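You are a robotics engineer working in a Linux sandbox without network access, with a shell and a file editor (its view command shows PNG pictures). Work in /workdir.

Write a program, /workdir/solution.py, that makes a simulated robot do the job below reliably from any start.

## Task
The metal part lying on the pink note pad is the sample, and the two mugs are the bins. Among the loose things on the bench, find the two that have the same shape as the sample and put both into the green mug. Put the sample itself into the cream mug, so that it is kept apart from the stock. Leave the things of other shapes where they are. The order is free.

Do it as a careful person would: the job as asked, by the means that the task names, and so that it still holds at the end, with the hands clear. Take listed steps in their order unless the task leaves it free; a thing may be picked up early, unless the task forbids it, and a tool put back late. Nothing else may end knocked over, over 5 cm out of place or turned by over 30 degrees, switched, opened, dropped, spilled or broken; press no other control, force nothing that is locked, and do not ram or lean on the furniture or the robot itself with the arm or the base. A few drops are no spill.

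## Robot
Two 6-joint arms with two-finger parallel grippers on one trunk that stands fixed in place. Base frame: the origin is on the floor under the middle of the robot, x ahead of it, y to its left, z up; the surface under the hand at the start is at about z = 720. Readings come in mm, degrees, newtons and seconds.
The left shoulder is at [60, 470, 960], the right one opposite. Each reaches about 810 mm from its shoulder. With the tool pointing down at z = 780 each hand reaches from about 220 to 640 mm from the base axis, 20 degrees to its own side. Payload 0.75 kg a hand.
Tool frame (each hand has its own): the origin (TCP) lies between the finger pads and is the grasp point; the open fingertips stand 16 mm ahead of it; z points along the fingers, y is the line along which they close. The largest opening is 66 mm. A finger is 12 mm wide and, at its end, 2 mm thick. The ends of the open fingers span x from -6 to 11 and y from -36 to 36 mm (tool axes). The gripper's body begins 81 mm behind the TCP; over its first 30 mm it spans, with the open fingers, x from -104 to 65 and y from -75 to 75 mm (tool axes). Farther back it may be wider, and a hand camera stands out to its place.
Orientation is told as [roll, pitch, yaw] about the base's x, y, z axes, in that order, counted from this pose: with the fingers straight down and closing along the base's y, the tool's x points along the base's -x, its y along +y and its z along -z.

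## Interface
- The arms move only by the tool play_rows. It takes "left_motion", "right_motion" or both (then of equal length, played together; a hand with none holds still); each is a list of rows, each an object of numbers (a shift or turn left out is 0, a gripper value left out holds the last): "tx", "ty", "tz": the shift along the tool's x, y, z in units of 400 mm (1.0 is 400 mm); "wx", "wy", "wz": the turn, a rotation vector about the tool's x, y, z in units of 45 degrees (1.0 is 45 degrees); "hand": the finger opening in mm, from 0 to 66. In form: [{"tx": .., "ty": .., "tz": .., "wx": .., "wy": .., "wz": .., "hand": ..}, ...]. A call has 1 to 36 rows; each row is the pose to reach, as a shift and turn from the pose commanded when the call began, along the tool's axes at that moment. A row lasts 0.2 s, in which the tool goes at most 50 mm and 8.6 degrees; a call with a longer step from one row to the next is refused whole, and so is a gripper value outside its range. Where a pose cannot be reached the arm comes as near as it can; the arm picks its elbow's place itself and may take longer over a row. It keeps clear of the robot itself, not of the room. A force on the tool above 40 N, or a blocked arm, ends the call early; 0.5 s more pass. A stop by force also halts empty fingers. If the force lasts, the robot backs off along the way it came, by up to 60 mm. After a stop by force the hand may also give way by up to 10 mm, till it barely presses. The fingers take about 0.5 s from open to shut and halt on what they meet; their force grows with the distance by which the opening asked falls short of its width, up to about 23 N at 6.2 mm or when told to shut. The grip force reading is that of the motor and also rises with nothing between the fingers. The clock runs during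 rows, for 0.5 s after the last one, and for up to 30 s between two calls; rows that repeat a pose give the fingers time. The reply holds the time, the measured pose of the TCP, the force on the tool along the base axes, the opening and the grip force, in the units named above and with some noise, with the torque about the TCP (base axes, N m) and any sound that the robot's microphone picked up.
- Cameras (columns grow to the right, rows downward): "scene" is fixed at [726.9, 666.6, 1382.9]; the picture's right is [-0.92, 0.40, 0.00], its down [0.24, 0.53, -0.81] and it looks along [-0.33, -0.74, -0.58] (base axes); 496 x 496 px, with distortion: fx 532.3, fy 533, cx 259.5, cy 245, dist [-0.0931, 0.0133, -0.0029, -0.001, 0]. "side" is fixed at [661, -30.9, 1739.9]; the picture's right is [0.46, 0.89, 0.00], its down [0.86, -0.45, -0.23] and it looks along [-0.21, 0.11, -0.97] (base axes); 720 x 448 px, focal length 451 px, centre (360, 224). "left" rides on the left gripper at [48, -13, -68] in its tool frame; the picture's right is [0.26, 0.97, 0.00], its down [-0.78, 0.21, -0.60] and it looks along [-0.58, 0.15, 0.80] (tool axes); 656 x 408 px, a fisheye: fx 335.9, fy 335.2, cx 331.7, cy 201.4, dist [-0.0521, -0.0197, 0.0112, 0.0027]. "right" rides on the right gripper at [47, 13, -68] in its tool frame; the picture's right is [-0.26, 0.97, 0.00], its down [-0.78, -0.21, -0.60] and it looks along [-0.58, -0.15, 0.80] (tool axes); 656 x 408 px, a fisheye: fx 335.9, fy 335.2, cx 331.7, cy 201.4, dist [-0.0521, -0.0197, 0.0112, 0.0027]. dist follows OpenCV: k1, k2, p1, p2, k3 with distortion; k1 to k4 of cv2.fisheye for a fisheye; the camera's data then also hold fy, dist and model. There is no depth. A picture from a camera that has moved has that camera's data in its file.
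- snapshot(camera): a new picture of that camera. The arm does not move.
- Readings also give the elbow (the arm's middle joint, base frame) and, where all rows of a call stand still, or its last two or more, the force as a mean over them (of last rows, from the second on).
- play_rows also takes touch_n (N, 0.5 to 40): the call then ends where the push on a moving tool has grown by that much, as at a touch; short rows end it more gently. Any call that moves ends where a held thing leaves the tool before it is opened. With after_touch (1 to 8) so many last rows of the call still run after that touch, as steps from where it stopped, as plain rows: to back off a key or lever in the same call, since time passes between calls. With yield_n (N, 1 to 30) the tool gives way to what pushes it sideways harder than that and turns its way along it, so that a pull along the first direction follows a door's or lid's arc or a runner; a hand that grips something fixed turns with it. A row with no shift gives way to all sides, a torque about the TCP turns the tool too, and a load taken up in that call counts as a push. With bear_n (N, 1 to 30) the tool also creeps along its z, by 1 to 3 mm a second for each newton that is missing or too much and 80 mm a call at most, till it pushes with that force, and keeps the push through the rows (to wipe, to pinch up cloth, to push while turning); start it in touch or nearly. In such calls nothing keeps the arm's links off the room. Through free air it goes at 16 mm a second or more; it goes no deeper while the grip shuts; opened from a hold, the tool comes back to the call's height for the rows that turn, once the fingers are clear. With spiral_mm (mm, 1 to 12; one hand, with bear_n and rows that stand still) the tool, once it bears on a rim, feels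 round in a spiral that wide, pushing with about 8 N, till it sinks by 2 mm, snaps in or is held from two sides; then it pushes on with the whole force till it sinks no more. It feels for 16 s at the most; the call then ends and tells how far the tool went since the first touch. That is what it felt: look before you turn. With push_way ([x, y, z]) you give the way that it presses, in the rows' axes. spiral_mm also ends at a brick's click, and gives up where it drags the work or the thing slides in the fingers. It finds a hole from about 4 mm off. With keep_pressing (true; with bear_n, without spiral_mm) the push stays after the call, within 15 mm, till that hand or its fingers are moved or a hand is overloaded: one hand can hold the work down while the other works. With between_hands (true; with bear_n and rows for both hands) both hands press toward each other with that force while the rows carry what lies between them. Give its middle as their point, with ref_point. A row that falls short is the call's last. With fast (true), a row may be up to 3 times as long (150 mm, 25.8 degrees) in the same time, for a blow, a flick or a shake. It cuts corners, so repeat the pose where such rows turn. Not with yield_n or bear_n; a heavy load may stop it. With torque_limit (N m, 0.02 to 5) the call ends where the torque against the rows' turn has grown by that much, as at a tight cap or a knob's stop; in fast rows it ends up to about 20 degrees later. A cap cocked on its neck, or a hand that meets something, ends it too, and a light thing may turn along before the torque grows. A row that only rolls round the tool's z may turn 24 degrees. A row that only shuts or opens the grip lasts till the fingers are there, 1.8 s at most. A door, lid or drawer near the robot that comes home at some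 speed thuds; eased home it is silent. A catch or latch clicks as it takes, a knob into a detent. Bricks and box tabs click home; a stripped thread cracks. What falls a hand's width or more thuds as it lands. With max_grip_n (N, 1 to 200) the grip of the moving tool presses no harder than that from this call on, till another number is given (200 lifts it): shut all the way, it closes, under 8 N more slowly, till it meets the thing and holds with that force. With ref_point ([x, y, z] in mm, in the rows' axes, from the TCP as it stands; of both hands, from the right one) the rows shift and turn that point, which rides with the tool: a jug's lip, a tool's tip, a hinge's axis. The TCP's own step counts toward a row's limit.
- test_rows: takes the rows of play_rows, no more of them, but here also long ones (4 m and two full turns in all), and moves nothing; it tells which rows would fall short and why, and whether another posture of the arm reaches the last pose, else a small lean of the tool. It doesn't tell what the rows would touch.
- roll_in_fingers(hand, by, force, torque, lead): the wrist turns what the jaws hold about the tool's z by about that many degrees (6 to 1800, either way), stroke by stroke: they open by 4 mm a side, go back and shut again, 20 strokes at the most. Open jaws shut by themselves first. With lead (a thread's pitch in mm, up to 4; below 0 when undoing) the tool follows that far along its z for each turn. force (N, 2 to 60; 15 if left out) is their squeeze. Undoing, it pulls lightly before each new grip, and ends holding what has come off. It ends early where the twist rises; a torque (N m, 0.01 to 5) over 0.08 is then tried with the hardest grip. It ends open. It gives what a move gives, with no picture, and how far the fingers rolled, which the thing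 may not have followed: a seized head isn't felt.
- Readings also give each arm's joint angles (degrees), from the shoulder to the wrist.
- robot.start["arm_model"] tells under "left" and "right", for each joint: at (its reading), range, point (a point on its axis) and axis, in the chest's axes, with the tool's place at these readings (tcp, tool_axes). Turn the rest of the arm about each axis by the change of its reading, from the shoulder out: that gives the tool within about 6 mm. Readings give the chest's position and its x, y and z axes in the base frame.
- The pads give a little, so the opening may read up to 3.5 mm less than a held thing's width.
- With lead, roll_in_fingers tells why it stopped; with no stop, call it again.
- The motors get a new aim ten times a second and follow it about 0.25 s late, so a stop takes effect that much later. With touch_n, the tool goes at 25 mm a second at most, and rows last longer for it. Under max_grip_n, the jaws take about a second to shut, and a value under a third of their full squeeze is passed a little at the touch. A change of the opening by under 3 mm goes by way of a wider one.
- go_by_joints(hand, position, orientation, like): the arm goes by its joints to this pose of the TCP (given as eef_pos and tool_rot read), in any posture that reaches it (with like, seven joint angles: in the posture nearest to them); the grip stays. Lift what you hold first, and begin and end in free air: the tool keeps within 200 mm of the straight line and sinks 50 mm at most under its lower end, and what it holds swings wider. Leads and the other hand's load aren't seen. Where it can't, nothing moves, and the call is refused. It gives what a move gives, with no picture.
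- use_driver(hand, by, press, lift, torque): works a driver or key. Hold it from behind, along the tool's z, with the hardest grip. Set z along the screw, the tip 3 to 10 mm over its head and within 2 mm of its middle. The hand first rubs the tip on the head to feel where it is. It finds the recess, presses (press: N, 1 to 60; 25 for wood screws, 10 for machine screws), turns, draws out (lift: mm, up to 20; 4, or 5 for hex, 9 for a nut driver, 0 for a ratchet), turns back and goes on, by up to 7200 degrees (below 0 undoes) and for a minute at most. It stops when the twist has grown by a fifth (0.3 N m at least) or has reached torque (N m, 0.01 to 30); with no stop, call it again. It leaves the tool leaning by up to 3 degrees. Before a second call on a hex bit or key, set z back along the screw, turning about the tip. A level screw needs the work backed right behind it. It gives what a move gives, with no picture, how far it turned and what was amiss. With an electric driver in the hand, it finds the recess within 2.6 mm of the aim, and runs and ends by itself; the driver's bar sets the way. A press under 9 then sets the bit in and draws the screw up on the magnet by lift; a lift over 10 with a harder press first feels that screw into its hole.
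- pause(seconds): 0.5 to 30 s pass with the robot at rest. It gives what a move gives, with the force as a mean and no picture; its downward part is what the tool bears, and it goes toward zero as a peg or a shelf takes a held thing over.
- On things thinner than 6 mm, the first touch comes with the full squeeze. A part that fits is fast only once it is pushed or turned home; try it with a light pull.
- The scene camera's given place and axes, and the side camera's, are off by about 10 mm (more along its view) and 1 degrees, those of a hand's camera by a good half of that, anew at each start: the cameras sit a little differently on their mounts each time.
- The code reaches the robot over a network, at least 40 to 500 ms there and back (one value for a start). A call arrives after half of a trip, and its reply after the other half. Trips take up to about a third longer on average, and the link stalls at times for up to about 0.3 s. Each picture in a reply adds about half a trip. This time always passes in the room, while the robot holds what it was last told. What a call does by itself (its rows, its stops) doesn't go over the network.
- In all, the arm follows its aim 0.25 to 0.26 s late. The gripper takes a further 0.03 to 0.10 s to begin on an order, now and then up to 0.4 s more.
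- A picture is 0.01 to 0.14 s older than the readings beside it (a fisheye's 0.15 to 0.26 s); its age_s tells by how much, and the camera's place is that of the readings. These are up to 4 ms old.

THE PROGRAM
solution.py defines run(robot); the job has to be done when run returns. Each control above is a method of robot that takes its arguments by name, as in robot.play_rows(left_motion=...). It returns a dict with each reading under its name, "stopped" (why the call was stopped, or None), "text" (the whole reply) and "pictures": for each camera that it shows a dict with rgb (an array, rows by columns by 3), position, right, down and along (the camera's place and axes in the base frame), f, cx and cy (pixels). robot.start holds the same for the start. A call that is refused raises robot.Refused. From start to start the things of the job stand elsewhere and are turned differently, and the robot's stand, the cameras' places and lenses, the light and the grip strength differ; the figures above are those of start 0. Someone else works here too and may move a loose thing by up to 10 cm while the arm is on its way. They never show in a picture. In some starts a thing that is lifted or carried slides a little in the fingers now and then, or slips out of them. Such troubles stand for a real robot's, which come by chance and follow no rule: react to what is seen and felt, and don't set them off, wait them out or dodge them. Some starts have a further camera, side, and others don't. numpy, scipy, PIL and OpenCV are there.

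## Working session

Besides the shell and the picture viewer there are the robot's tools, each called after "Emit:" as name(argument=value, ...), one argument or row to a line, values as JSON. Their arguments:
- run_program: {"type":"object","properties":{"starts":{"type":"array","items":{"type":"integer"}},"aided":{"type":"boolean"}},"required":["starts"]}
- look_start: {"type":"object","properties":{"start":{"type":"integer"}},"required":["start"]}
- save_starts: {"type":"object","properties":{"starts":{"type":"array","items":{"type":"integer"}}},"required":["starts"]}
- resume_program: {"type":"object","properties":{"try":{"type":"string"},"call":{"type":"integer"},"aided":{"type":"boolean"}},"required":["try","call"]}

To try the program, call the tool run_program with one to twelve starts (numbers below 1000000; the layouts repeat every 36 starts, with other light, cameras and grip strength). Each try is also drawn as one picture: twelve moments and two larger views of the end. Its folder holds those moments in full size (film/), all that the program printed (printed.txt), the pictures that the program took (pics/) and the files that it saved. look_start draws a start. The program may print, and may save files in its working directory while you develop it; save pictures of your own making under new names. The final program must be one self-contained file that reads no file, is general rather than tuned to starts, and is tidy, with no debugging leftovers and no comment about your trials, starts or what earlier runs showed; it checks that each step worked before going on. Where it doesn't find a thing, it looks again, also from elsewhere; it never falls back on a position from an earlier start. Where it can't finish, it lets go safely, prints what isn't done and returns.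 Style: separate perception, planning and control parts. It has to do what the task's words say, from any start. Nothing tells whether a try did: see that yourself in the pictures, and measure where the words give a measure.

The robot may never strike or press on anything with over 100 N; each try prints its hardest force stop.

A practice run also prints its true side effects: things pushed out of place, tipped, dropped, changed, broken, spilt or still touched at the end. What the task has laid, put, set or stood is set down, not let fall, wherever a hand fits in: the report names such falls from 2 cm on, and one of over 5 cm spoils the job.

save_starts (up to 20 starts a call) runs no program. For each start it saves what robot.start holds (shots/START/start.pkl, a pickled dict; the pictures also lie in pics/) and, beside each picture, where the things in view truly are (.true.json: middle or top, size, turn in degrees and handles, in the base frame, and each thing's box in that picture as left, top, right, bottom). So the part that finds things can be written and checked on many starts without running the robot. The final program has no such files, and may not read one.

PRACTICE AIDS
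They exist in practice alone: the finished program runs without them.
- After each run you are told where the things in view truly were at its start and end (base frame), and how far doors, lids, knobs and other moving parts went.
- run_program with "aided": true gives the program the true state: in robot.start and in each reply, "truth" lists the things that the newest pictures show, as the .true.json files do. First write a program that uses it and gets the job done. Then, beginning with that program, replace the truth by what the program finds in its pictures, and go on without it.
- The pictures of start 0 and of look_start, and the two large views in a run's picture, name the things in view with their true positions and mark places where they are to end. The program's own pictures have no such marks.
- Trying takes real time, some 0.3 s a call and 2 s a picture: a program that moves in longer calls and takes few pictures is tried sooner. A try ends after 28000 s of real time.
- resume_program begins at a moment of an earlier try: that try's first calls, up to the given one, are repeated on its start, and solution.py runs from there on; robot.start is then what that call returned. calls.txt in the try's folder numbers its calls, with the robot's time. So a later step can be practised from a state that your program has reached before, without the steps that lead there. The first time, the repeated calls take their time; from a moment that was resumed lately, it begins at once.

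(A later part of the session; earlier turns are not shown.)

```bash
cd /workdir; cat src/d_plan.py src/e_control.py
```

```text
# ======================================================================================
# Planning
# ======================================================================================

FINGERTIP = shift(1.0, 0.0, 16.2)
# Spheres (x, y, z, radius) that cover a finger, the gripper's body and a spoon, each in its own frame.
FINGER_SPHERES = np.array([[3, 1.5, 12, 4], [1, 4, 0, 9], [0, 8, -15, 14], [-1, 13, -35, 21], [2, 19, -58, 26]], float)
BODY_SPHERES = np.array([[-1, -53, -93, 27], [-1, 53, -93, 27], [0, 0, -110, 38], [0, 0, -155, 38],
                         [0, 0, -200, 42], [-83, 0, -112, 32], [-45, 0, -118, 30], [48, 0, -84, 23]], float)
SPOON_SPHERES = np.array([[x, 0, spoon_height(x), 5] for x in range(4, 100, 11)] + [[110, 0, 8, 13], [127, 0, 8, 13]])
GRASP_OPENING = 22.0
OVER_MUG = shift(z=110)
STAGING_COST, DRAGGING_COST = 4.0, 28.0


def hand_spheres(opening):
    finger = FINGER_SPHERES + [0, opening / 2, 0, 0]
    return np.vstack([finger, finger * [1, -1, 1, 1], BODY_SPHERES])


def carried(pose, spheres):
    return np.c_[transform(pose, spheres[:, :3]), spheres[:, 3]]


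def forearm_points(model, joints):
    elbow, wrist, _ = model.frames(joints)
    return np.linspace(place(elbow), place(wrist), 5, endpoint=False, axis=-2)


def arm_spheres(model, joints, margin=12):
    """Spheres round an arm's hand and forearm, in the base frame."""
    forearm = np.c_[forearm_points(model, joints), np.full(5, 45)]
    return np.vstack([carried(model.true_pose(joints), hand_spheres(FULL_OPENING)), forearm]) + [0, 0, 0, margin]


def platform_distance(points):
    return length(np.maximum(np.maximum(PLATFORM[0] - points, points - PLATFORM[1]), 0))


class Room:
    """Distances from the things that a hand must not run into."""

    def __init__(self, bench, mugs, spheres=()):
        self.bench, self.mugs = bench, list(mugs)
        handles = [carried(spoon, SPOON_SPHERES[:4]) for mug in self.mugs for spoon in mug.spoons]
        self.spheres = np.vstack([np.zeros((0, 4)), *handles, *spheres])

    def gaps(self, centres, radii, entered=None):
        """Free space round each set of spheres; the entered mug counts as hollow."""
        gap = platform_distance(centres)
        for mug in self.mugs:
            offset = centres - mug.rim
            out, up = length(offset[..., :2]) - MUG_RADIUS, np.maximum(offset[..., 2], 0)
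            gap = np.minimum(gap, np.hypot(np.maximum(abs(out + 2) - 2 if mug is entered else out, 0), up))
            ear = offset @ turn("z", mug.ear)[:3, :3] - [45, 0, -40]
            gap = np.minimum(gap, np.hypot(np.maximum(length(ear[..., ::2]) - 26, 0), ear[..., 1]) - 8)
        for *centre, radius in self.spheres:
            gap = np.minimum(gap, length(centres - centre) - radius)
        return (gap - radii).min(-1)

    def headroom(self, centres, radii):
        """Free space between each set of spheres and what lies on the bench."""
        ground = self.bench.height_at(centres) if self.bench else BENCH_Z + MUG_HEIGHT
        return (centres[..., 2] - radii - ground).min(-1)

    def overhang(self, centres, radii):
        """How far each set of spheres reaches under the platform, or into the sweep of a mug's ear."""
        depths = [PLATFORM[1][0] + 10 - centres[..., 0]]
        depths += [2 * MUG_RADIUS - length((centres - mug.rim)[..., :2]) for mug in self.mugs]
        return np.maximum(np.array(depths) + radii, 0).max(-1).sum(0)

    def drop_risk(self, spoons):
        """How apt a spoon is to do harm if it falls from each of these poses; a tilted one skids toward its handle."""
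        bowl, back = place(spoons @ SPOON_BOWL), -unit(spoons[..., :3, 0] * [1, 1, 0])
        height = abs(bowl[..., 2:] - BENCH_Z)
        skid = 0.8 * height * np.clip(-3 * spoons[..., 2, :1], 0, 1)
        points = np.linspace(bowl - 20 * back, bowl + (116 + skid) * back, 8, axis=-2)
        scatter = 6 + 0.15 * height
        return (np.exp(-self.bench.roller_clearance_at(points) / scatter).max(-1)
                + 0.25 * np.exp(-self.bench.clearance_at(points) / scatter).mean(-1))

    def crowding(self, tools):
        """A cost for fingers that would come down on or next to other things."""
        points = transform(tools, np.array([[2, y, z] for y, z in ((-13, 14), (13, 14), (-22, -4), (22, -4))]))
        return 10 * np.clip(1 - self.bench.clearance_at(points).min(-1) / 16, 0, 1) ** 2

    def hand_gap(self, tool, opening, entered=None):
        spheres = hand_spheres(opening)
        return np.minimum(self.gaps(transform(tool, spheres[:, :3]), spheres[:, 3], entered),
                          self.headroom(transform(tool, BODY_SPHERES[:, :3]), BODY_SPHERES[:, 3]))


def all_holds():
    """Ways to hold a spoon by its handle: tool poses in the spoon's frame, and the costs of their slants."""
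    along, tilt, roll, flip = combinations([40, 47, 55, 65, 76], np.arange(-40, 36, 5),
                                           [0, -6, 6, -12, 12, -20, 20, -30, 30], [0, 180])
    raised = GRASP_OPENING / 2 * np.sin(np.radians(abs(roll)))
    tools = (shift(along, 0, raised) @ turn("x", roll) @ turn("y", -tilt) @ turn("x", 180) @ turn("z", flip)
             @ inverse(FINGERTIP))
    deep = spoon_height(along) - raised > 4.2
    return tools[deep], ((roll / 4.5) ** 2 + flip / 120 + ((tilt - 5) / 14) ** 2)[deep]


HOLDS, SLANT_COSTS = all_holds()


def hold_costs(failed=()):
    """The cost of each hold; those like the ones that have failed cost more."""
    along = place(HOLDS @ FINGERTIP)[:, 0]
    costs = SLANT_COSTS + abs(along - 47) / 6
    for hold in failed:
        unlike = abs(along - place(hold @ FINGERTIP)[0]) / 12 + length(turn_vector(inverse(hold) @ HOLDS)) / 25
        costs = costs + 3 * np.exp(-unlike)
    return costs


def footing(spoon):
    """The level frame, on its ground, of a lying spoon."""
    x, y, z = middle(spoon)
    return shift(x, y, max(z - 7, BENCH_Z)) @ turn("z", bearing_of(spoon[:3, 0])) @ shift(-SPOON_LENGTH / 2)


def approach(tool):
    """The pose from which a hand goes down to the bench, and to which it comes back."""
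    return shift(z=20) @ tool @ shift(z=-28)


def way_out(room, spoon, margin):
    """The level shift that takes a spoon from under the platform and the mugs' ears; None if it lies clear."""
    offsets = np.vstack([circle(radius, 24) for radius in (20, 40, 60, 85, 115)])
    ways = transform(spoon, SPOON_SPHERES[:, :3]) + np.linspace(0, offsets, 8)[:, :, None]
    covered = room.overhang(ways, SPOON_SPHERES[:, 3] + margin)
    if not covered[0].any():
        return None
    brushed = np.maximum(SPOON_SPHERES[:, 3] + 15 - room.bench.clearance_at(ways), 0).max(-1)
    costs = length(offsets) / 10 + covered[-1] + 2 * covered.max(0) + 8 * brushed.mean(0)
    return shift(*offsets[costs.argmin()])


def lift_off(room, spoon):
    """The shifts that lift a spoon."""
    out = way_out(room, spoon, 0)
    return [shift(z=55)] if out is None else [shift(z=10), shift(z=22) @ out, shift(z=55) @ out]


def shortfall(value, least, ample):
    """A cost that is nought from an ample value on and endless below the least."""
    return np.where(value >= least, 4 * np.clip((ample - value) / (ample - least), 0, 1) ** 2, np.inf)


def posture_cost(model, tools, bend=1):
    """How ill an arm suits these tool poses: near a limit, or with the wrist nearly straight."""
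    joints = model.joints_for(tools, bend)
    return shortfall(model.slack(joints), 3, 15) + shortfall(abs(joints[..., 4]), 12, 30)


def guarded_gap(model, tools, opening):
    """The hand's distance from the platform by the robot's own readings, which its guard goes by."""
    spheres = hand_spheres(opening)
    centres = transform(model.forward(model.joints_for(tools)), spheres[:, :3])
    return (platform_distance(centres) - spheres[:, 3]).min(-1)


def grasp_costs(model, room, tools, shifts=(), opening=GRASP_OPENING):
    """Costs of taking these tool poses at the bench, and of the shifted poses that lead to and from them."""
    costs = posture_cost(model, tools)
    able = np.isfinite(costs)
    if able.any():
        poses = np.array([tools[able], approach(tools[able])] + [lift @ tools[able] for lift in shifts])
        costs[able] += (posture_cost(model, poses[1:]).max(0) + room.crowding(tools[able])
                        + shortfall(room.hand_gap(poses, opening).min(0), 5, 25)
                        + shortfall(guarded_gap(model, shift(z=-5) @ tools[able], opening), 8, 12))
    return costs


@dataclass(eq=False)
class Insertion:
    """The tool pose at which a spoon is let go in a mug, and the bend of the wrist that reaches it."""
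    cost: float
    tool: np.ndarray
    bend: int


def plan_insertion(model, room, mug, hold, joints=None):
    """The best way to stand the held spoon in a mug, side-on to the other arm; with joints, one near that posture."""
    heading, lean, drop = combinations(np.arange(0, 360, 10), [0, 8, 15, 21, -8, -15, -21], [6, 12, 18, 32])
    floor = mug.rim - [0, 0, MUG_HEIGHT - MUG_FLOOR]
    for spoon in mug.spoons[:1]:
        floor = floor + 7 * unit(spoon[:3, 0] * [1, 1, 0]) + [0, 0, 6]
    tools = (shift(*floor) @ turn("z", heading) @ shift(z=drop + 38 * np.cos(np.radians(lean)))
             @ turn("y", 90 - lean) @ shift(38 - SPOON_LENGTH, 0, -8)
             @ (hold if hold[2, 2] < 0 else TURNED_OVER @ hold))
    from_watcher = unit((mug.rim - model.shoulder * [1, -1, 1]) * [1, 1, 0])
    common = ((lean / 20) ** 2 + (drop / 14) ** 2 + (np.degrees(np.arccos(-tools[:, 2, 2])) / 70) ** 2
              + 4 * (tools[:, :3, 2] @ from_watcher) ** 4)
    best = Insertion(np.inf, tools[0], 1)
    for bend in (1, -1):
        costs = common + posture_cost(model, tools, bend) + (bend < 0)
        able, costs = tools[np.isfinite(costs)], costs[np.isfinite(costs)]
        if not len(able):
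            continue
        descent = shift(z=np.array([[0], [30]])) @ able
        costs += (posture_cost(model, OVER_MUG @ able, bend)
                  + shortfall(room.hand_gap(descent, GRASP_OPENING, mug).min(0), 3, 14))
        if joints is not None:
            costs += np.nan_to_num(abs(model.joints_for(OVER_MUG @ able, bend) - joints).max(-1)) / 60
        if costs.min() < best.cost:
            best = Insertion(costs.min(), able[costs.argmin()], bend)
    return best


def plan_sway(model, room, joints, hold, camera):
    """A tool pose near the present one that swings the hanging spoon clear of its own outline in a camera."""
    tool = model.true_pose(joints)
    below = place(tool @ inverse(hold) @ shift(SPOON_LENGTH + 110))
    pivot = shift(*below) @ turn("z", bearing_of(place(camera) - below))
    tools = pivot @ turn("x", [-7, 7]) @ inverse(pivot) @ tool
    slack = model.slack(model.joints_for(tools, 1 if joints[4] >= 0 else -1))
    return tools[np.minimum(3 * slack, room.hand_gap(tools, GRASP_OPENING)).argmax()]


@dataclass(eq=False)
class Transfer:
    """One move of a spoon: into the mug, or carried or dragged to a spot from which that is easier."""
    cost: float = np.inf
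    side: str = ""
    hold: np.ndarray = None
    spot: np.ndarray = None
    dragged: bool = False

    def or_cheaper(self, other, surcharge):
        return replace(other, cost=other.cost + surcharge) if other.cost + surcharge < self.cost else self


def pick_costs(model, room, spoon, failed):
    return hold_costs(failed) + grasp_costs(model, room, footing(spoon) @ HOLDS, lift_off(room, spoon))


def plan_direct(picks, room, mug):
    best = Transfer()
    for model, costs in picks.items():
        for index in np.argsort(costs)[:40]:
            if costs[index] + 1 >= best.cost:
                break
            cost = costs[index] + plan_insertion(model, room, mug, HOLDS[index]).cost
            if cost < best.cost:
                best = Transfer(cost, model.side, HOLDS[index])
    return best


def plan_staging(picks, room, mug, spoon, free_space):
    """The best way to lay a spoon on a bare spot from which one of the arms can take it to the mug."""
    x, y, heading = combinations(np.arange(280, 561, 20), np.arange(-300, 301, 20), np.arange(0, 360, 20))
    spots = shift(x, y, BENCH_Z) @ turn("z", heading) @ shift(x=-SPOON_LENGTH / 2)
    centres = transform(spots, SPOON_SPHERES[:, :3])
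    costs = (shortfall(free_space(centres).min(-1), 22, 70) + shortfall(room.gaps(centres, 0), 30, 60)
             + length(centres.mean(1) - middle(spoon)) / 150)
    spots, costs = spots[np.isfinite(costs)], costs[np.isfinite(costs)]
    onward, plain = np.full(len(spots), np.inf), hold_costs()
    for model, index in itertools.product(picks, np.flatnonzero(plain <= 0.7)):
        insertion = plan_insertion(model, room, mug, HOLDS[index]).cost
        if np.isfinite(insertion):
            onward = np.minimum(onward, insertion + plain[index] + grasp_costs(model, room, spots @ HOLDS[index]))
    costs += onward
    order = np.argsort(costs)[:min(1200, np.isfinite(costs).sum())]
    spots, costs, best = spots[order], costs[order], Transfer()
    for model, pick in picks.items() if len(spots) else ():
        for index in np.argsort(pick)[:30]:
            if pick[index] + costs[0] >= best.cost:
                break
            totals = pick[index] + costs + grasp_costs(model, room, spots @ HOLDS[index])
            if totals.min() < best.cost:
                best = Transfer(totals.min(), model.side, HOLDS[index], spots[totals.argmin()])
    return best


def plan_drag(model, room, spoon, failed):
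    """The best way to draw a spoon out into the open with a fingertip on one of its ends."""
    out = way_out(room, spoon, 30)
    if out is None:
        return Transfer()
    end, bearing, lean, spin = combinations((0, 1), range(0, 360, 20), (5, 20, 30, 38, 45, 52), range(0, 360, 30))
    behind = -5 * unit(place(out)) @ spoon[:3, 1]
    contacts = transform(spoon, np.array([[20, behind, 1.5], [116, 0, 1.5]]))
    tools = (shift(*contacts[end].T) @ turn("z", bearing) @ turn("y", lean) @ FINGERS_DOWN @ turn("z", spin)
             @ inverse(FINGERTIP))
    holds = inverse(footing(spoon)) @ tools
    costs = (grasp_costs(model, room, tools, [out, shift(z=45) @ out], 0) + (lean / 25) ** 2
             - (contacts[end] - middle(spoon)) @ unit(place(out)) / 10 + 5 * (end == 0))
    for hold in failed:
        costs += 4 * np.exp(-length(place(holds) - place(hold)) / 30)
    return Transfer(costs.min(), model.side, holds[costs.argmin()], out @ footing(spoon), dragged=True)


def plan_transfer(models, room, spoon, mug, free_space, failed):
    picks = {model: pick_costs(model, room, spoon, failed) for model in models}
    best = plan_direct(picks, room, mug)
    if best.cost > STAGING_COST + 3:
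        best = best.or_cheaper(plan_staging(picks, room, mug, spoon, free_space), STAGING_COST)
    if best.cost > DRAGGING_COST:
        for model in models:
            best = best.or_cheaper(plan_drag(model, room, spoon, failed), DRAGGING_COST)
    return best


def plan_lay_back(model, room, origin, hold, free_space):
    """The tool pose that lays a held spoon down again: where it came from or, if that is blocked, close by."""
    offsets = np.vstack([[0, 0, 0]] + [circle(radius, 12) for radius in (40, 80, 120, 160)])
    tools = shift(*offsets.T) @ origin
    centres = transform(tools @ inverse(hold), SPOON_SPHERES[:, :3])
    costs = length(offsets) / 4 + grasp_costs(model, room, tools) + shortfall(room.gaps(centres, 0), 10, 30)
    costs[1:] += shortfall(free_space(centres[1:]).min(-1), 15, 50)
    return tools[costs.argmin()]


def stays_clear(model, room, spheres, ends, postures):
    """Whether each posture keeps clear of the room; near the ends of a way it may come as close as they do."""
    joints = np.vstack([ends, postures.reshape(-1, 6)])
    centres = transform(model.true_pose(joints), spheres[:, :3])
    gaps = np.array([room.gaps(centres, spheres[:, 3]), room.headroom(centres, spheres[:, 3]),
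                     room.gaps(forearm_points(model, joints), 45)])
    needed = [np.minimum(gaps[:, [end]], 15) - 4 + length(centres - centres[end]).min(-1) / 8 for end in (0, 1)]
    return np.all(gaps >= np.minimum(np.minimum(*needed), 22), 0)[2:].reshape(postures.shape[:-1])


def waypoints(model, start, goal, hold):
    """Postures that a way may pass through: above and beside its ends, and raised ones between them."""
    def near(joints, offsets, headings=(0,)):
        tool = model.true_pose(joints)
        pivot = shift(*place(tool) if hold is None else middle(tool @ inverse(hold)))
        tools = shift(*np.transpose(offsets))[:, None] @ pivot @ turn("z", headings) @ inverse(pivot) @ tool
        return model.joints_for(tools.reshape(-1, 4, 4), 1 if joints[4] >= 0 else -1)

    above = [(0, 0, 60), (0, 0, 130), *circle(60, 4) + [0, 0, 60], *circle(240, 8) + [0, 0, 40]]
    beside = np.vstack([[0, 0, 0], circle(70, 8), circle(140, 8), circle(220, 12)]) + [0, 0, 5]
    stops = [near(start, above), near(start, beside, (0,) if hold is None else range(0, 360, 40)),
             near(goal, above), near(goal, beside[:17], (0,) if hold is None else (-50, 0, 50))]
    stops += [np.linspace(start, goal, 5) + [0, -rise, fold, 0, 0, 0]
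              for rise, fold in ((8, 0), (16, 0), (28, 0), (30, 25))]
    return np.vstack([stop[model.slack(stop) > 1] for stop in stops])


def leg_costs(model, room, firsts, lasts, hold):
    """The cost of each move between two postures: its length, and the harm that a held spoon could do by a fall."""
    poses = model.true_pose(np.linspace(firsts, lasts, 9)) @ (np.eye(4) if hold is None else inverse(hold))
    steps = length(np.diff(transform(poses, SPOON_SPHERES[::5, :3]), axis=0)).mean(-1)
    risks = np.zeros(poses.shape[:2]) if hold is None else room.drop_risk(poses)
    return 60 + (steps * (1 + 30 * (risks[:-1] + risks[1:]))).sum(0)


def plan_route(model, room, start, goal, opening, hold=None):
    """The postures of the cheapest free way from one to another, or None. Moves are checked once they are chosen."""
    def clear(postures):
        return stays_clear(model, room, spheres, [start, goal], postures)

    spheres = hand_spheres(opening)
    if hold is not None:
        spheres = np.vstack([spheres, carried(inverse(hold), SPOON_SPHERES)])
    if (hold is None or abs(goal - start).max() < 15) and clear(np.linspace(start, goal, 25)).all():
        return [goal]
    stops = waypoints(model, start, goal, hold)
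    stops = np.vstack([goal, start, stops[clear(stops)]])
    first, last = np.triu_indices(len(stops), 1)
    costs = np.zeros((len(stops), len(stops)))
    costs[first, last] = costs[last, first] = leg_costs(model, room, stops[first], stops[last], hold)
    for _ in range(600):
        distances, onward = dijkstra(costs, indices=0, return_predecessors=True)
        if np.isinf(distances[1]):
            break
        way = [1]
        while way[-1]:
            way.append(onward[way[-1]])
        first, last = np.array(way[:-1]), np.array(way[1:])
        blocked = ~clear(np.linspace(stops[first], stops[last], 25)).all(0)
        if not blocked.any():
            return list(stops[last])
        costs[first[blocked], last[blocked]] = costs[last[blocked], first[blocked]] = np.inf
    return None


def aimed_tools(model, target, distance, bearing, elevation, spin):
    """Tool poses that have the target in the free part of the hand camera's picture."""
    gaze = shift(*place(model.mount)) @ turn("y", -21)
    return (shift(*target) @ turn("z", bearing) @ turn("y", 90 + elevation) @ turn("z", spin)
            @ shift(z=-distance) @ inverse(gaze))


def plan_look(sight, room, points, preference, elevations=(45, 58, 72, 88)):
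    """A posture from which a hand's camera sees the points; the preference prices each direction and posture."""
    model, target = sight.model, points.mean(0)
    distance, bearing, elevation, spin = combinations((230, 290, 360, 440, 530), np.arange(0, 360, 20), elevations,
                                                      np.arange(0, 360, 30))
    tools = aimed_tools(model, target, distance, bearing, elevation, spin)
    cameras, joints = tools @ model.mount, np.nan_to_num(model.joints_for(tools))
    costs = (posture_cost(model, tools) + shortfall(joints[:, 2] - model.crook, 20, 55) + distance / 70
             + shortfall(place(tools)[:, 2] - BENCH_Z, 100, 140) + preference(unit(place(cameras) - target), joints))
    best = np.argsort(costs)[:500]
    tools, cameras, joints, costs = tools[best], cameras[best], joints[best], costs[best]
    framed = sample(cv2.erode(sight.free, np.ones((31, 31))), sight.lens.project(transform(inverse(cameras), points)))
    rays = np.linspace(points, place(cameras)[:, None], 12, endpoint=False, axis=-2)[..., 1:, :]
    costs += (12 * (1 - framed * (room.gaps(rays, 0) > 3)).mean(-1)
              + shortfall(room.hand_gap(tools, FULL_OPENING), 25, 55)
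              + shortfall(room.gaps(forearm_points(model, joints), 45), 25, 40))
    return joints[costs.argmin()] if np.isfinite(costs.min()) else None


# Where the left camera looks first (x, y, distance, bearing, elevation, spin); the right one mirrors it.
SURVEY = np.array([(450, 380, 370, 80, 90, 30), (560, 130, 380, -35, 70, -90), (480, 220, 330, 110, 85, 65),
                   (640, 80, 350, -45, 60, -25), (520, 20, 380, -70, 60, -90), (300, 60, 360, -10, 75, -20),
                   (270, 290, 360, -160, 90, -45), (420, 60, 350, 170, 88, -25), (270, 100, 340, -170, 68, -20)])


def survey_postures(model, repeat):
    """Postures that look over the whole bench, a little different ones each time."""
    mirror = np.array([1, model.outward, 1, model.outward, 1, model.outward])
    change = [(0, 0, 0, 0, 0, 0), (-20, 35, 0, 0, 0, 20), (10, 45, -15, 0, 0, -20)][repeat % 3]
    postures = [model.joints_for(aimed_tools(model, (x, y, BENCH_Z), *aim))
                for x, y, *aim in (SURVEY + change) * mirror]
    return [joints for joints in postures if model.slack(joints) > 0]


def rest_posture(model):
    return model.joints_for(shift(330, model.shoulder[1], 1080) @ FINGERS_DOWN)


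# ======================================================================================
# Control
# ======================================================================================

class Setback(Exception):
    """A step did not work out."""


class Arm:
    """Brings one soft, sticky arm to true poses, and takes its camera's pictures."""

    def __init__(self, robot, side):
        self.robot, self.side = robot, side
        self.model = ArmModel(robot.start, side)
        self.opening = FULL_OPENING
        self.command = self.model.read_pose(robot.start)
        self.sense = np.zeros(6)
        self.load = None
        self.take(robot.start)
        self.sight = View(robot.start["pictures"][side], self.model, self.joints, FULL_OPENING)

    def take(self, reply):
        self.joints = self.model.exact_joints(reply)
        self.width = reply[self.side + "_gripper_width"]

    @property
    def pose(self):
        return self.model.true_pose(self.joints)

    @property
    def bend(self):
        return 1 if self.joints[4] >= 0 else -1

    def aim(self, joints, last):
        """The joints to ask for so that, coming from the last ones, the arm comes to rest at these."""
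        self.sense = np.clip(self.sense + (joints - last) / 0.1, -1, 1)
        load = np.r_[0, self.model.levers(joints) / [500, 300, 90, 90], 0]
        sag = [0, 0.31, 0, 0, 0, 0] + load * [0, 0.85, 0.32, 0.6, 0.3, 0]
        friction = [0.14, 0.48, 0.36, 0.08, 0.2, 0.22] + load * [0, 0.48, 0, 0, 0, 0]
        return joints - sag + friction * self.sense

    def finish(self, reply, command, may_stop=False):
        self.take(reply)
        self.command = self.model.read_pose(reply) if reply["stopped"] else command
        if reply["stopped"] and not may_stop:
            raise Setback(f"the {self.side} arm stopped: {reply['stopped']}")
        return bool(reply["stopped"])

    def swing(self, joints, stride=80):
        """Go to a posture through free air, no joint turning by more than the stride in one call."""
        count = int(abs(joints - self.joints).max() / stride) + 1
        for stop in np.linspace(self.joints, joints, count + 1)[1:]:
            aim = np.clip(self.aim(stop, self.joints), *self.model.limits)
            command = self.model.forward(aim)
            try:
                self.finish(self.robot.go_by_joints(hand=self.side, position=place(command).tolist(),
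                                                    orientation=reading_angles(command).tolist(),
                                                    like=self.model.robot_joints(aim)), command)
            except self.robot.Refused as refusal:
                if stride < 25:
                    raise Setback(f"the {self.side} arm has no way there: {refusal}") from refusal
                self.swing(stop, stride / 2)

    def play(self, commands, openings, may_stop=False, **options):
        """Send commanded poses as rows; tells whether the call was stopped."""
        rows = []
        for command, opening in zip(commands, openings):
            change = inverse(self.command) @ command
            values = np.r_[place(change) / 400, turn_vector(change) / 45, opening]
            rows.append(dict(zip(("tx", "ty", "tz", "wx", "wy", "wz", "hand"), values.tolist())))
        try:
            reply = self.robot.play_rows(**{self.side + "_motion": rows}, **options)
        except self.robot.Refused as refusal:
            raise Setback(f"the {self.side} arm's move was refused: {refusal}") from refusal
        self.opening = openings[-1]
        return self.finish(reply, commands[-1], may_stop)

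    def glide(self, pose, step=18.0, touch=None):
        """Go straight to a true pose, so many mm in each row; tells whether a touch ended that early."""
        start, last, commands = self.pose, self.joints, []
        change = inverse(start) @ pose
        change = np.r_[place(change), turn_vector(change)]
        count = min(int(max(length(change[:3]) / step, length(change[3:]) / 5)) + 1, 34)
        for share in np.arange(1, count + 1) / count:
            joints = self.model.joints_for(start @ nudge(change * share), self.bend)
            if self.model.slack(joints) < 0 or abs(joints - last).max() > 25:
                raise Setback(f"the {self.side} arm cannot follow the line")
            commands.append(self.model.forward(self.aim(joints, last)))
            last = joints
        options = {"touch_n": touch, "may_stop": True} if touch else {}
        return self.play(commands + commands[-1:], [self.opening] * (count + 1), **options)

    def land(self, pose):
        """Stand the fingertips lightly on the ground, which is near the height of this pose or a little lower."""
        self.glide(shift(z=10) @ pose, 10)
        for depth in np.arange(4, max(place(pose @ FINGERTIP)[2] - BENCH_Z, 0) + 9, 4):
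            below = shift(z=-depth) @ pose
            self.glide(below, 2.5)
            if place(self.pose)[2] > place(below)[2] + 2:
                self.relax()
                return

    def relax(self):
        """Stop pushing against the joints' friction, so that the hand only rests on what it touches."""
        self.sense[:] = 0
        self.play([shift(z=-3) @ self.model.forward(self.aim(self.joints, self.joints))], [self.opening])

    def lower(self, pose):
        """Go gently down to a pose; tells whether the hand got there. Friction can feel like a touch once."""
        if self.glide(pose, 4, touch=25):
            self.glide(pose, 4, touch=15)
        return place(self.pose)[2] < place(pose)[2] + 15

    def grip(self, *openings):
        self.play([self.command] * len(openings), openings)

    @property
    def holds_something(self):
        return self.opening == 0 and self.width > 1

    def check_grip(self):
        if not 2.8 < self.width < 10.5:
            raise Setback(f"the {self.side} fingers stand {self.width} mm apart, which is no spoon's handle")

    def release(self):
        """Open the fingers a little; a spoon that they held is from now on taken to lie below them."""
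        if self.load:
            spoon = footing(self.pose @ inverse(self.load.hold))
            spoon[2, 3] = BENCH_Z
            self.load.errand.spoon, self.load = spoon, None
        self.grip(max(self.width + 6, 12), *[max(self.width + 6, GRASP_OPENING)] * 3)

    def look(self):
        self.take(self.robot.pause(seconds=0.5))
        picture = self.robot.snapshot(camera=self.side)["pictures"][self.side]
        return View(picture, self.model, self.joints, self.width)
```

```bash
cd /workdir; cat src/a_geometry.py src/b_calib.py
```

```text
"""Put the two spoons that match the sample into the green mug and the sample into the cream mug.

Parts: geometry, arm model, perception, planning, control, and the job that ties them together.
Lengths are in mm and angles in degrees. A pose is a 4 x 4 matrix in the base frame.
"""
import copy
import itertools
from dataclasses import dataclass, field, replace

import cv2
import numpy as np
from scipy import ndimage, sparse
from scipy.optimize import least_squares, linear_sum_assignment
from scipy.sparse.csgraph import connected_components, dijkstra
from scipy.sparse.linalg import spsolve
from scipy.spatial.transform import Rotation

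SIDES = ("left", "right")
BENCH_Z = 720.0
FULL_OPENING = 66.0
# Two corners of the slab that the arms stand on.
PLATFORM = (np.array([-400.0, -700.0, 770.0]), np.array([175.0, 700.0, 834.0]))


# ======================================================================================
# Geometry
# ======================================================================================

def shift(x=0.0, y=0.0, z=0.0):
    """A pure shift; arrays give a stack of poses."""
    offset = np.stack(np.broadcast_arrays(x, y, z), -1)
    pose = np.tile(np.eye(4), offset.shape[:-1] + (1, 1))
    pose[..., :3, 3] = offset
    return pose


def turn(axis, angle):
    """A pure turn about "x", "y" or "z"; an array gives a stack of poses."""
    i, j = {"x": (1, 2), "y": (2, 0), "z": (0, 1)}[axis]
    angle = np.radians(angle)
    pose = np.tile(np.eye(4), np.shape(angle) + (1, 1))
    pose[..., i, i] = pose[..., j, j] = np.cos(angle)
    pose[..., j, i] = np.sin(angle)
    pose[..., i, j] = -np.sin(angle)
    return pose


def make_pose(position, axes):
    pose = shift(*np.moveaxis(np.asarray(position, float), -1, 0))
    pose[..., :3, :3] = axes
    return pose


def nudge(values):
    """The pose given by a shift and a rotation vector, six numbers in all."""
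    return make_pose(values[:3], Rotation.from_rotvec(values[3:], degrees=True).as_matrix())


def turn_vector(pose):
    return Rotation.from_matrix(pose[..., :3, :3]).as_rotvec(degrees=True)


def place(pose):
    return pose[..., :3, 3]


def transform(pose, points):
    """Points (n, 3) carried by a pose, or by each of a stack of poses."""
    return points @ np.swapaxes(pose[..., :3, :3], -1, -2) + pose[..., None, :3, 3]


def length(vectors):
    return np.sqrt(np.einsum("...i,...i->...", vectors, vectors))


def unit(vectors):
    return vectors / (length(vectors)[..., None] + 1e-12)


def bearing_of(vectors):
    return np.degrees(np.arctan2(vectors[..., 1], vectors[..., 0]))


def combinations(*values):
    """Every combination of the given values, as one flat array for each."""
    return [grid.ravel() for grid in np.meshgrid(*values, indexing="ij")]


inverse = np.linalg.inv
FINGERS_DOWN = turn("y", 180)


def pose_from_reading(position, angles):
    return make_pose(position, Rotation.from_euler("xyz", angles, degrees=True).as_matrix()) @ FINGERS_DOWN


def reading_angles(pose):
    return Rotation.from_matrix((pose @ FINGERS_DOWN)[:3, :3]).as_euler("xyz", degrees=True)


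# ======================================================================================
# Arm model
# ======================================================================================

class ArmModel:
    """Kinematics of one arm, with the errors that calibration finds in its readings.

    Joints: waist, shoulder, elbow, forearm roll, wrist pitch and wrist roll.
    """

    USED = [0, 1, 3, 4, 5, 6]
    # The errors and how large each may be: joint zeros, sag, place of the base, seat of the camera.
    ZERO, SAG, BASE, SEAT = slice(0, 6), slice(6, 10), slice(10, 13), slice(13, 19)
    SPREAD = np.array([1.2, 0.6, 0.6, 3, 3, 3] + [0.25] * 4 + [1.5] * 3 + [0.5, 0.5, 0.7, 0.25, 0.25, 0.25])

    def __init__(self, start, side):
        model = start["arm_model"][side]
        chest = np.array(start["chest position"])
        points = np.array(model["point"]) + chest
        self.side = side
        self.outward = 1 if side == "left" else -1
        self.shoulder = points[1]
        upper = points[3] - points[1]
        self.upper, self.fore = length(upper), length(points[5] - points[3])
        self.hand = length(np.array(model["tcp"]) + chest - points[5])
        self.signs = np.array([-self.outward, 1, 1, -self.outward, 1, -self.outward])
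        ahead = turn("z", self.signs[0] * model["at"][0])[:3, 0]
        self.crook = np.degrees(np.arctan2(upper @ ahead, upper[2])) - model["at"][1]
        self.limits = np.sort(np.array(model["range"])[self.USED] * self.signs[:, None]).T
        self.errors = np.zeros(len(self.SPREAD))
        self.mount = inverse(self.read_pose(start)) @ camera_pose(start["pictures"][side])

    def read_joints(self, reply):
        return np.array(reply[self.side + "_joint angles"])[self.USED] * self.signs

    def read_pose(self, reply):
        return pose_from_reading(reply[self.side + "_eef_pos"], reply[self.side + "_tool_rot"])

    def robot_joints(self, joints):
        return np.insert(joints * self.signs, 2, 0.0).tolist()

    def frames(self, joints):
        """Poses of the elbow, the wrist and the tool."""
        q = np.moveaxis(joints, -1, 0)
        elbow = (shift(*self.shoulder) @ turn("z", q[0]) @ turn("y", q[1] + self.crook)
                 @ shift(z=self.upper))
        wrist = elbow @ turn("y", q[2] - self.crook) @ shift(z=self.fore) @ turn("z", q[3])
        return elbow, wrist, wrist @ turn("y", q[4]) @ turn("z", q[5]) @ shift(z=self.hand)

    def forward(self, joints):
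        return self.frames(joints)[2]

    def solve(self, pose, bend=1):
        """Joints that read as this pose, the wrist bent to the given sign; NaN out of reach."""
        wrist = place(pose) - self.hand * pose[..., :3, 2] - self.shoulder
        cosine = (length(wrist) ** 2 - self.upper ** 2 - self.fore ** 2) / (2 * self.upper * self.fore)
        elbow = np.arccos(np.where(abs(cosine) < 1, cosine, np.nan))
        lean = np.degrees(np.arctan2(length(wrist[..., :2]), wrist[..., 2])
                          - np.arctan2(self.fore * np.sin(elbow), self.upper + self.fore * np.cos(elbow)))
        elbow = np.degrees(elbow)
        waist = np.degrees(np.arctan2(wrist[..., 1], wrist[..., 0]))
        rest = turn("y", -lean - elbow) @ turn("z", -waist) @ pose
        hand = np.degrees([np.arctan2(bend * rest[..., 1, 2], bend * rest[..., 0, 2]),
                           bend * np.arccos(np.clip(rest[..., 2, 2], -1, 1)),
                           np.arctan2(bend * rest[..., 2, 1], -bend * rest[..., 2, 0])])
        return np.stack([waist, lean - self.crook, elbow + self.crook, *hand], -1)

    def levers(self, joints):
        """Lever of the arm's weight about the shoulder, elbow, forearm roll and wrist pitch."""
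        elbow, wrist, tool = self.frames(joints)
        weight = place(wrist) + 90 * tool[..., :3, 2]

        def lever(point, pivot, axis):
            return np.cross(point - pivot, axis)[..., 2]

        across = elbow[..., :3, 1]
        return np.stack([lever(weight, self.shoulder, across) + 0.8 * lever(place(elbow), self.shoulder, across),
                         lever(weight, place(elbow), across),
                         lever(weight, place(wrist), wrist[..., :3, 2]),
                         lever(weight, place(wrist), wrist[..., :3, 1])], -1)

    def joint_errors(self, joints, errors):
        sag = np.zeros(np.shape(joints))
        sag[..., 1:5] = errors[self.SAG] * self.levers(joints) / [500, 300, 90, 90]
        return errors[self.ZERO] + sag

    def true_pose(self, joints, errors=None):
        """Where the tool really is when the joints read like this."""
        errors = self.errors if errors is None else errors
        return shift(*errors[self.BASE]) @ self.forward(joints + self.joint_errors(joints, errors))

    def true_camera(self, joints, errors=None):
        errors = self.errors if errors is None else errors
        return self.true_pose(joints, errors) @ nudge(errors[self.SEAT]) @ self.mount

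    def joints_for(self, pose, bend=1):
        """The joint readings at which the tool really has this pose."""
        joints = self.solve(shift(*-self.errors[self.BASE]) @ pose, bend)
        return joints - self.joint_errors(joints, self.errors)

    def exact_joints(self, reply):
        """The joint readings, their rounding taken out by the finer reading of the tool's place."""
        rounded = self.read_joints(reply)
        solved = self.solve(self.read_pose(reply), 1 if rounded[4] >= 0 else -1)
        return solved if np.all(abs(solved - rounded) < 1) else rounded

    def slack(self, joints):
        """Distance of the joints from their nearest limit; negative out of reach."""
        room = np.minimum(joints - self.limits[0], self.limits[1] - joints)
        room[..., 2] = joints[..., 2] - self.crook - 10
        return np.nan_to_num(room.min(-1), nan=-1.0)


# ======================================================================================
# Perception: pictures and calibration
# ======================================================================================

# One finger in the tool frame, y counted from its inner face: outline edges and convex pieces.
FINGER_EDGES = np.array([[[19.64, 21.87, -37.6], [7.63, 1.47, 17.41]],
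                         [[7.95, 0.2, 17.4], [-2.06, -0.47, 15.68]],
                         [[-1.84, -0.29, 15.68], [-26.05, 6.37, -53.36]]])
FINGER_PIECES = [
    np.array([[-1.8, -0.3, 15.7], [-26, 6.4, -53], [7.6, 1.5, 17.5], [19.6, 22, -38], [7.7, 0.3, 17.5],
              [19.4, 5, -39], [-19, 27, -53]]),
    np.array([[x, y, z] for y in (6.0, 33.0) for x, z in
              [(19, -39), (26, -44), (28, -50), (25, -57), (16, -64), (11, -90), (-23, -90), (-23, -53)]])]
PALM = np.array(combinations((-32, 32), (-75, 75), (-70, -200)), float).T


def camera_pose(picture):
    axes = np.array([picture["right"], picture["down"], picture["along"]], float).T
    return make_pose(picture["position"], Rotation.from_matrix(axes).as_matrix())


def sample(image, pixels):
    """Values of an image at pixel positions of any shape; zero outside it."""
    flat = pixels.reshape(-1, 2).astype(np.float32)
    rows = np.pad(flat, ((0, -len(flat) % 1024), (0, 0))).reshape(-1, 1024, 2)
    values = cv2.remap(image, rows, None, cv2.INTER_LINEAR)
    return values.reshape((-1,) + image.shape[2:])[:len(flat)].reshape(pixels.shape[:-1] + image.shape[2:])


def blur(image, sigma):
    return cv2.GaussianBlur(image, (0, 0), sigma)


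def gradient(image):
    """Slopes along columns and rows, in a new last axis."""
    return np.stack([cv2.Scharr(image, -1, 1, 0), cv2.Scharr(image, -1, 0, 1)], -1) / 32


def edge_field(colour, mask):
    """Edge directions as doubled-angle vectors: of length near 1 on clear edges, near 0 in the grain."""
    across, down = np.moveaxis(gradient(blur(colour, 0.8)), -1, 0)
    xx, yy, xy = (np.einsum("ijk,ijk->ij", a, b) for a, b in ((across, across), (down, down), (across, down)))
    grain = np.percentile((xx + yy)[mask > 0][::7], 35) if mask.any() else 0
    return np.stack([xx - yy, 2 * xy], -1) * (mask / (xx + yy + 12 * grain + 1e-3))[..., None].astype(np.float32)


class Lens:
    """The fisheye lens of a hand camera."""

    def __init__(self, picture):
        self.focal = np.array([picture["f"], picture["fy"]])
        self.centre = np.array([picture["cx"], picture["cy"]])
        self.series = list(picture["dist"])[::-1] + [1.0]
        self.shape = picture["rgb"].shape[:2]

    def project(self, points):
        radius = length(points[..., :2]) + 1e-9
        angle = np.minimum(np.arctan2(radius, points[..., 2]), 1.5)
        scale = angle * np.polyval(self.series, angle ** 2) / radius
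        return points[..., :2] * scale[..., None] * self.focal + self.centre

    def field(self):
        """The part of the picture inside the lens's dark border."""
        rows, columns = np.indices(self.shape)
        inside = np.hypot(columns - self.centre[0], rows - self.centre[1]) < 0.51 * self.shape[1]
        return cv2.erode(inside.astype(np.uint8), np.ones((5, 5)), borderValue=0)

    def hide(self, mask, corners):
        """Clear from a mask what a convex body, given in the camera's frame, covers."""
        steps = np.linspace(0, 1, 7)[:, None, None, None]
        points = (corners[:, None] * steps + corners[None] * (1 - steps)).reshape(-1, 3)
        points = points[points[:, 2] > 1]
        if len(points):
            cv2.fillConvexPoly(mask, cv2.convexHull(self.project(points).astype(np.int32)), 0)


def finger_pieces(opening):
    return [(piece + [0, opening / 2, 0]) * [1, sign, 1] for piece in FINGER_PIECES for sign in (-1, 1)]


class View:
    """One picture of a hand camera, in logarithms, where light and colour cast only add."""

    def __init__(self, picture, model, joints, opening):
        self.rgb = np.asarray(picture["rgb"])
        self.colour = np.log(self.rgb.astype(np.float32) + 12)
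        self.lens = Lens(picture)
        self.model, self.joints, self.opening = model, joints, opening
        self.mouth = None
        self.locate()
        self.cast = np.median(self.colour[self.free > 0][::11], 0)

    def locate(self):
        """Work out, with the present calibration, the camera's pose and what the fingers leave free."""
        self.pose = self.model.true_camera(self.joints)
        self.free = self.lens.field()
        tool = self.pose @ inverse(self.model.mount)
        self.cover([transform(tool, piece) for piece in finger_pieces(self.opening)])

    def cover(self, bodies):
        uncovered = np.ones(self.lens.shape, np.uint8)
        for corners in bodies:
            self.lens.hide(uncovered, transform(inverse(self.pose), corners))
        self.free = (self.free * cv2.erode(uncovered, np.ones((9, 9)))).astype(np.float32)
        self.edges = []

    def past(self, bodies, mouth=None):
        """This view without what convex bodies cover, or a wall below a round mouth (middle, radius)."""
        view = copy.copy(self)
        view.mouth = mouth
        view.cover(bodies)
        return view

    def project(self, points):
        return self.lens.project((points - place(self.pose)) @ self.pose[:3, :3])

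    def sees(self, points, pixels):
        """Whether points are in the picture and hidden neither by the fingers nor by the platform."""
        rise = place(self.pose) - points
        overhang = PLATFORM[1] - points
        behind = (overhang[..., 0] > 0) & (overhang[..., 0] * rise[..., 2] > overhang[..., 2] * rise[..., 0])
        if self.mouth:
            offset = points - self.mouth[0]
            crossing = offset - rise * offset[..., 2:] / rise[..., 2:]
            behind |= (offset[..., 2] < 0) & (length(crossing) > self.mouth[1])
        return (sample(self.free, pixels) > 0.99) & ~behind

    def edge_support(self, points, tangents, tolerance):
        """How clearly edges run along the tangents, within so many mm of the points; and which are seen."""
        if not self.edges:
            self.edges = [edge_field(self.colour, self.free)]
            for _ in range(4):
                self.edges.append(cv2.pyrDown(self.edges[-1]))
        distance = length(points.reshape(-1, 3).mean(0) - place(self.pose))
        level = int(np.clip(np.round(np.log2(tolerance * self.lens.focal[0] / distance / 0.7)), 0, 4))
        pixels = self.project(points)
        x, y = np.moveaxis(unit(self.project(points + tangents) - pixels), -1, 0)
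        edges, seen = sample(self.edges[level], pixels / 2 ** level), self.sees(points, pixels)
        return (edges[..., 0] * (y * y - x * x) - edges[..., 1] * 2 * x * y) * seen, seen


class Sheet:
    """A level grid on which views are laid out: columns run along x and rows along y."""

    def __init__(self, low, high, step, height):
        self.low, self.step, self.height = np.array(low, float), step, height
        x, y = np.meshgrid(np.arange(low[0], high[0], step), np.arange(low[1], high[1], step))
        self.points = np.stack([x, y, np.full(x.shape, height)], -1)

    def cells(self, points):
        return (points[..., :2] - self.low) / self.step

    def position(self, cells):
        flat = self.low + np.asarray(cells) * self.step
        return np.concatenate([flat, np.full(flat.shape[:-1] + (1,), self.height)], -1)

    def lay(self, view, flattest=30):
        """The pixel of each cell in a view, and whether the view sees that cell steeply enough."""
        pixels = view.project(self.points)
        steep = unit(place(view.pose) - self.points)[..., 2] > np.sin(np.radians(flattest))
        return pixels, steep & view.sees(self.points, pixels)


WORK_AREA = ((110, -470), (900, 470))


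def fit_mount(views):
    """The camera's pose on the hand, from the outline of the open fingers in its pictures."""
    lens, given = views[0].lens, views[0].model.mount
    mean = np.mean([view.rgb.astype(np.float32).mean(-1) for view in views], 0)
    field = lens.field().astype(np.float32)
    points, tangents = [], []
    for (first, last), count in zip(FINGER_EDGES + [0, views[0].opening / 2, 0], (20, 8, 20)):
        for sign in (-1, 1):
            points.append(np.linspace(first, last, count + 2)[1:-1] * [1, sign, 1])
            tangents.append(np.tile(sign * unit(last - first) * [1, sign, 1], (count, 1)))
    points, tangents = np.vstack(points), np.vstack(tangents)

    def outline(mount):
        pixels = lens.project(transform(inverse(mount), points))
        along = unit(lens.project(transform(inverse(mount), points + tangents)) - pixels)
        return pixels, along[..., ::-1] * [-1, 1]

    lateral = np.arange(-12.0, 12.1)
    mounts = given @ shift(*combinations(lateral, lateral, np.arange(-19.5, 20, 1.5)))
    pixels, outward = outline(mounts)
    slopes = gradient(blur(np.log(mean + 12), 2.5)) * field[..., None]
    rise = (sample(slopes, pixels) * outward).sum(-1)
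    mount = mounts[np.tanh(rise / 0.03).mean(-1).argmax()]

    slopes = gradient(blur(mean, 0.8))
    offset = np.r_[place(inverse(given) @ mount), 0, 0, 0]
    for span in (7, 4, 2.5):
        pixels, outward = outline(given @ nudge(offset))
        probes = pixels[:, None] + np.arange(-span, span + 0.01, 0.25)[:, None] * outward[:, None]
        rise = np.maximum((sample(slopes, probes) * outward[:, None]).sum(-1), 1e-3) ** 4
        edge = (probes * rise[..., None]).sum(1) / rise.sum(1)[:, None]
        seen = sample(field, probes).min(1) > 0.99

        def misfit(values):
            gaps = ((outline(given @ nudge(values))[0] - edge) * outward).sum(-1)[seen]
            return np.r_[gaps, 2 * values / [5, 5, 8, 0.5, 0.5, 0.5]]

        offset = least_squares(misfit, offset, loss="soft_l1").x
    return given @ nudge(offset)


def landmarks(view):
    """Distinct spots of the bench in a view: rough places, camera rays and descriptors."""
    sheet = Sheet(*WORK_AREA, 1.0, BENCH_Z + 5)
    pixels, seen = sheet.lay(view)
    weight = seen.astype(np.float32)
    grey = sample(view.colour.mean(-1), pixels)
    grey -= cv2.blur(grey * weight, (75, 75)) / (cv2.blur(weight, (75, 75)) + 1e-3)
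    image = np.clip(grey * weight * 110 + 128, 0, 255).astype(np.uint8)
    sift = cv2.SIFT_create(contrastThreshold=0.015, edgeThreshold=8)
    spots = sift.detect(image, cv2.erode(seen.astype(np.uint8), np.ones((15, 15))))
    spots = {tuple(np.round(spot.pt)): spot for spot in spots if spot.size < 25}.values()
    spots = sorted(spots, key=lambda spot: -spot.response)[:500]
    if len(spots) < 8:
        return None
    for spot in spots:
        spot.angle = 0
    spots, descriptors = sift.compute(image, spots)
    places = sheet.position([spot.pt for spot in spots])
    return places, unit(transform(inverse(view.pose), places)), descriptors


def match_landmarks(first, second):
    """Index pairs of the spots that two views have in common."""
    near = (length(first[0][:, None] - second[0][None]) < 110).astype(np.uint8)
    pairs = np.array([(found[0].queryIdx, found[0].trainIdx)
                      for found in cv2.BFMatcher().knnMatch(first[2], second[2], 2, near)
                      if len(found) == 2 and found[0].distance < 0.75 * found[1].distance], int).reshape(-1, 2)
    if len(pairs) < 8:
        return pairs[:0]
    _, agree = cv2.findHomography(first[0][pairs[:, 0], :2], second[0][pairs[:, 1], :2], cv2.RANSAC, 5)
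    return pairs[agree.ravel() > 0] if agree is not None and agree.sum() >= 7 else pairs[:0]


def link_views(views):
    """Sightings of spots that several views share: view index, spot index, rough place and ray."""
    found = [(index, marks) for index, marks in enumerate(map(landmarks, views)) if marks]
    starts = np.cumsum([0] + [len(marks[0]) for _, marks in found])
    links = np.vstack([np.zeros((0, 2), int)] + [match_landmarks(found[i][1], found[j][1]) + starts[[i, j]]
                                                 for i, j in itertools.combinations(range(len(found)), 2)])
    if not len(links):
        return None
    graph = sparse.coo_matrix((np.ones(len(links)), links.T), shape=(starts[-1],) * 2)
    spot = connected_components(graph, directed=False)[1]
    seen_in = np.repeat([index for index, _ in found], np.diff(starts))
    keep = np.bincount(spot)[spot] >= 2
    places, rays = (np.vstack([marks[k] for _, marks in found])[keep] for k in (0, 1))
    return seen_in[keep], np.unique(spot[keep], return_inverse=True)[1], places, rays


def adjust_bundle(models, views, sightings):
    """Bundle adjustment of both arms' errors; gives the number of sightings that fit, for each view."""
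    seen_in, spot, places, rays = sightings
    spots = np.array([np.median(places[spot == index], 0) for index in range(spot.max() + 1)])
    size, count = len(ArmModel.SPREAD), len(spot)
    owner = np.array([models.index(view.model) for view in views])
    joints = np.array([view.joints for view in views])
    columns = np.hstack([owner[seen_in, None] * size + np.arange(size), 2 * size + spot[:, None] * 3 + np.arange(3)])
    indices = (np.repeat(np.arange(3 * count), size + 3), np.repeat(columns, 3, 0).ravel())
    focal = views[0].lens.focal[0]
    for step in range(16):
        cameras, effects = np.zeros((len(views), 4, 4)), np.zeros((len(views), size, 6))
        for index, model in enumerate(models):
            own = owner == index
            cameras[own] = model.true_camera(joints[own])
            for k, change in enumerate(np.eye(size) * 0.01):
                moved = model.true_camera(joints[own], model.errors + change)
                effects[own, k] = np.hstack([place(moved) - place(cameras[own]),
                                             np.radians(turn_vector(moved @ inverse(cameras[own])))]) / 0.01
        lines = spots[spot] - place(cameras)[seen_in]
        expected, observed = unit(lines), np.einsum("nij,nj->ni", cameras[seen_in, :3, :3], rays)
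        misses = (expected - observed) * focal
        weight = 1 / np.hypot(1, length(misses) / max(1.0, 30 * 0.6 ** step))
        by_spot = (np.eye(3) - expected[:, :, None] * expected[:, None]) / length(lines)[:, None, None]
        by_error = -effects[seen_in, :, :3] @ by_spot - np.cross(effects[seen_in, :, 3:], observed[:, None])
        entries = np.concatenate([np.swapaxes(by_error, 1, 2), by_spot], 2) * (focal * weight)[:, None, None]
        jacobian = sparse.csr_matrix((entries.ravel(), indices))
        heights = spots[:, 2] - np.median(spots[:, 2])
        strays = np.r_[models[0].errors, models[1].errors, np.outer(heights, [0, 0, 1]).ravel()]
        stiffness = np.r_[np.tile(ArmModel.SPREAD, 2), np.tile([1e3, 1e3, 100], len(spots))] ** -2.0
        change = spsolve((jacobian.T @ jacobian + sparse.diags(stiffness)).tocsc(),
                         -jacobian.T @ (misses * weight[:, None]).ravel() - stiffness * strays)
        for index, model in enumerate(models):
            model.errors += change[index * size:(index + 1) * size]
        spots += change[2 * size:].reshape(-1, 3)
    return np.bincount(seen_in[length(misses) < 1.5], minlength=len(views))


def calibrate(models, views):
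    """Find the arms' errors from what their views have in common; tells whether most views then agree."""
    for model in models:
        model.errors[:] = 0
    for view in views:
        view.locate()
    sightings = link_views(views)
    if sightings is None:
        return False
    fitting = adjust_bundle(models, views, sightings)
    for view in views:
        view.locate()
    return np.mean(fitting >= 5) > 0.5
```

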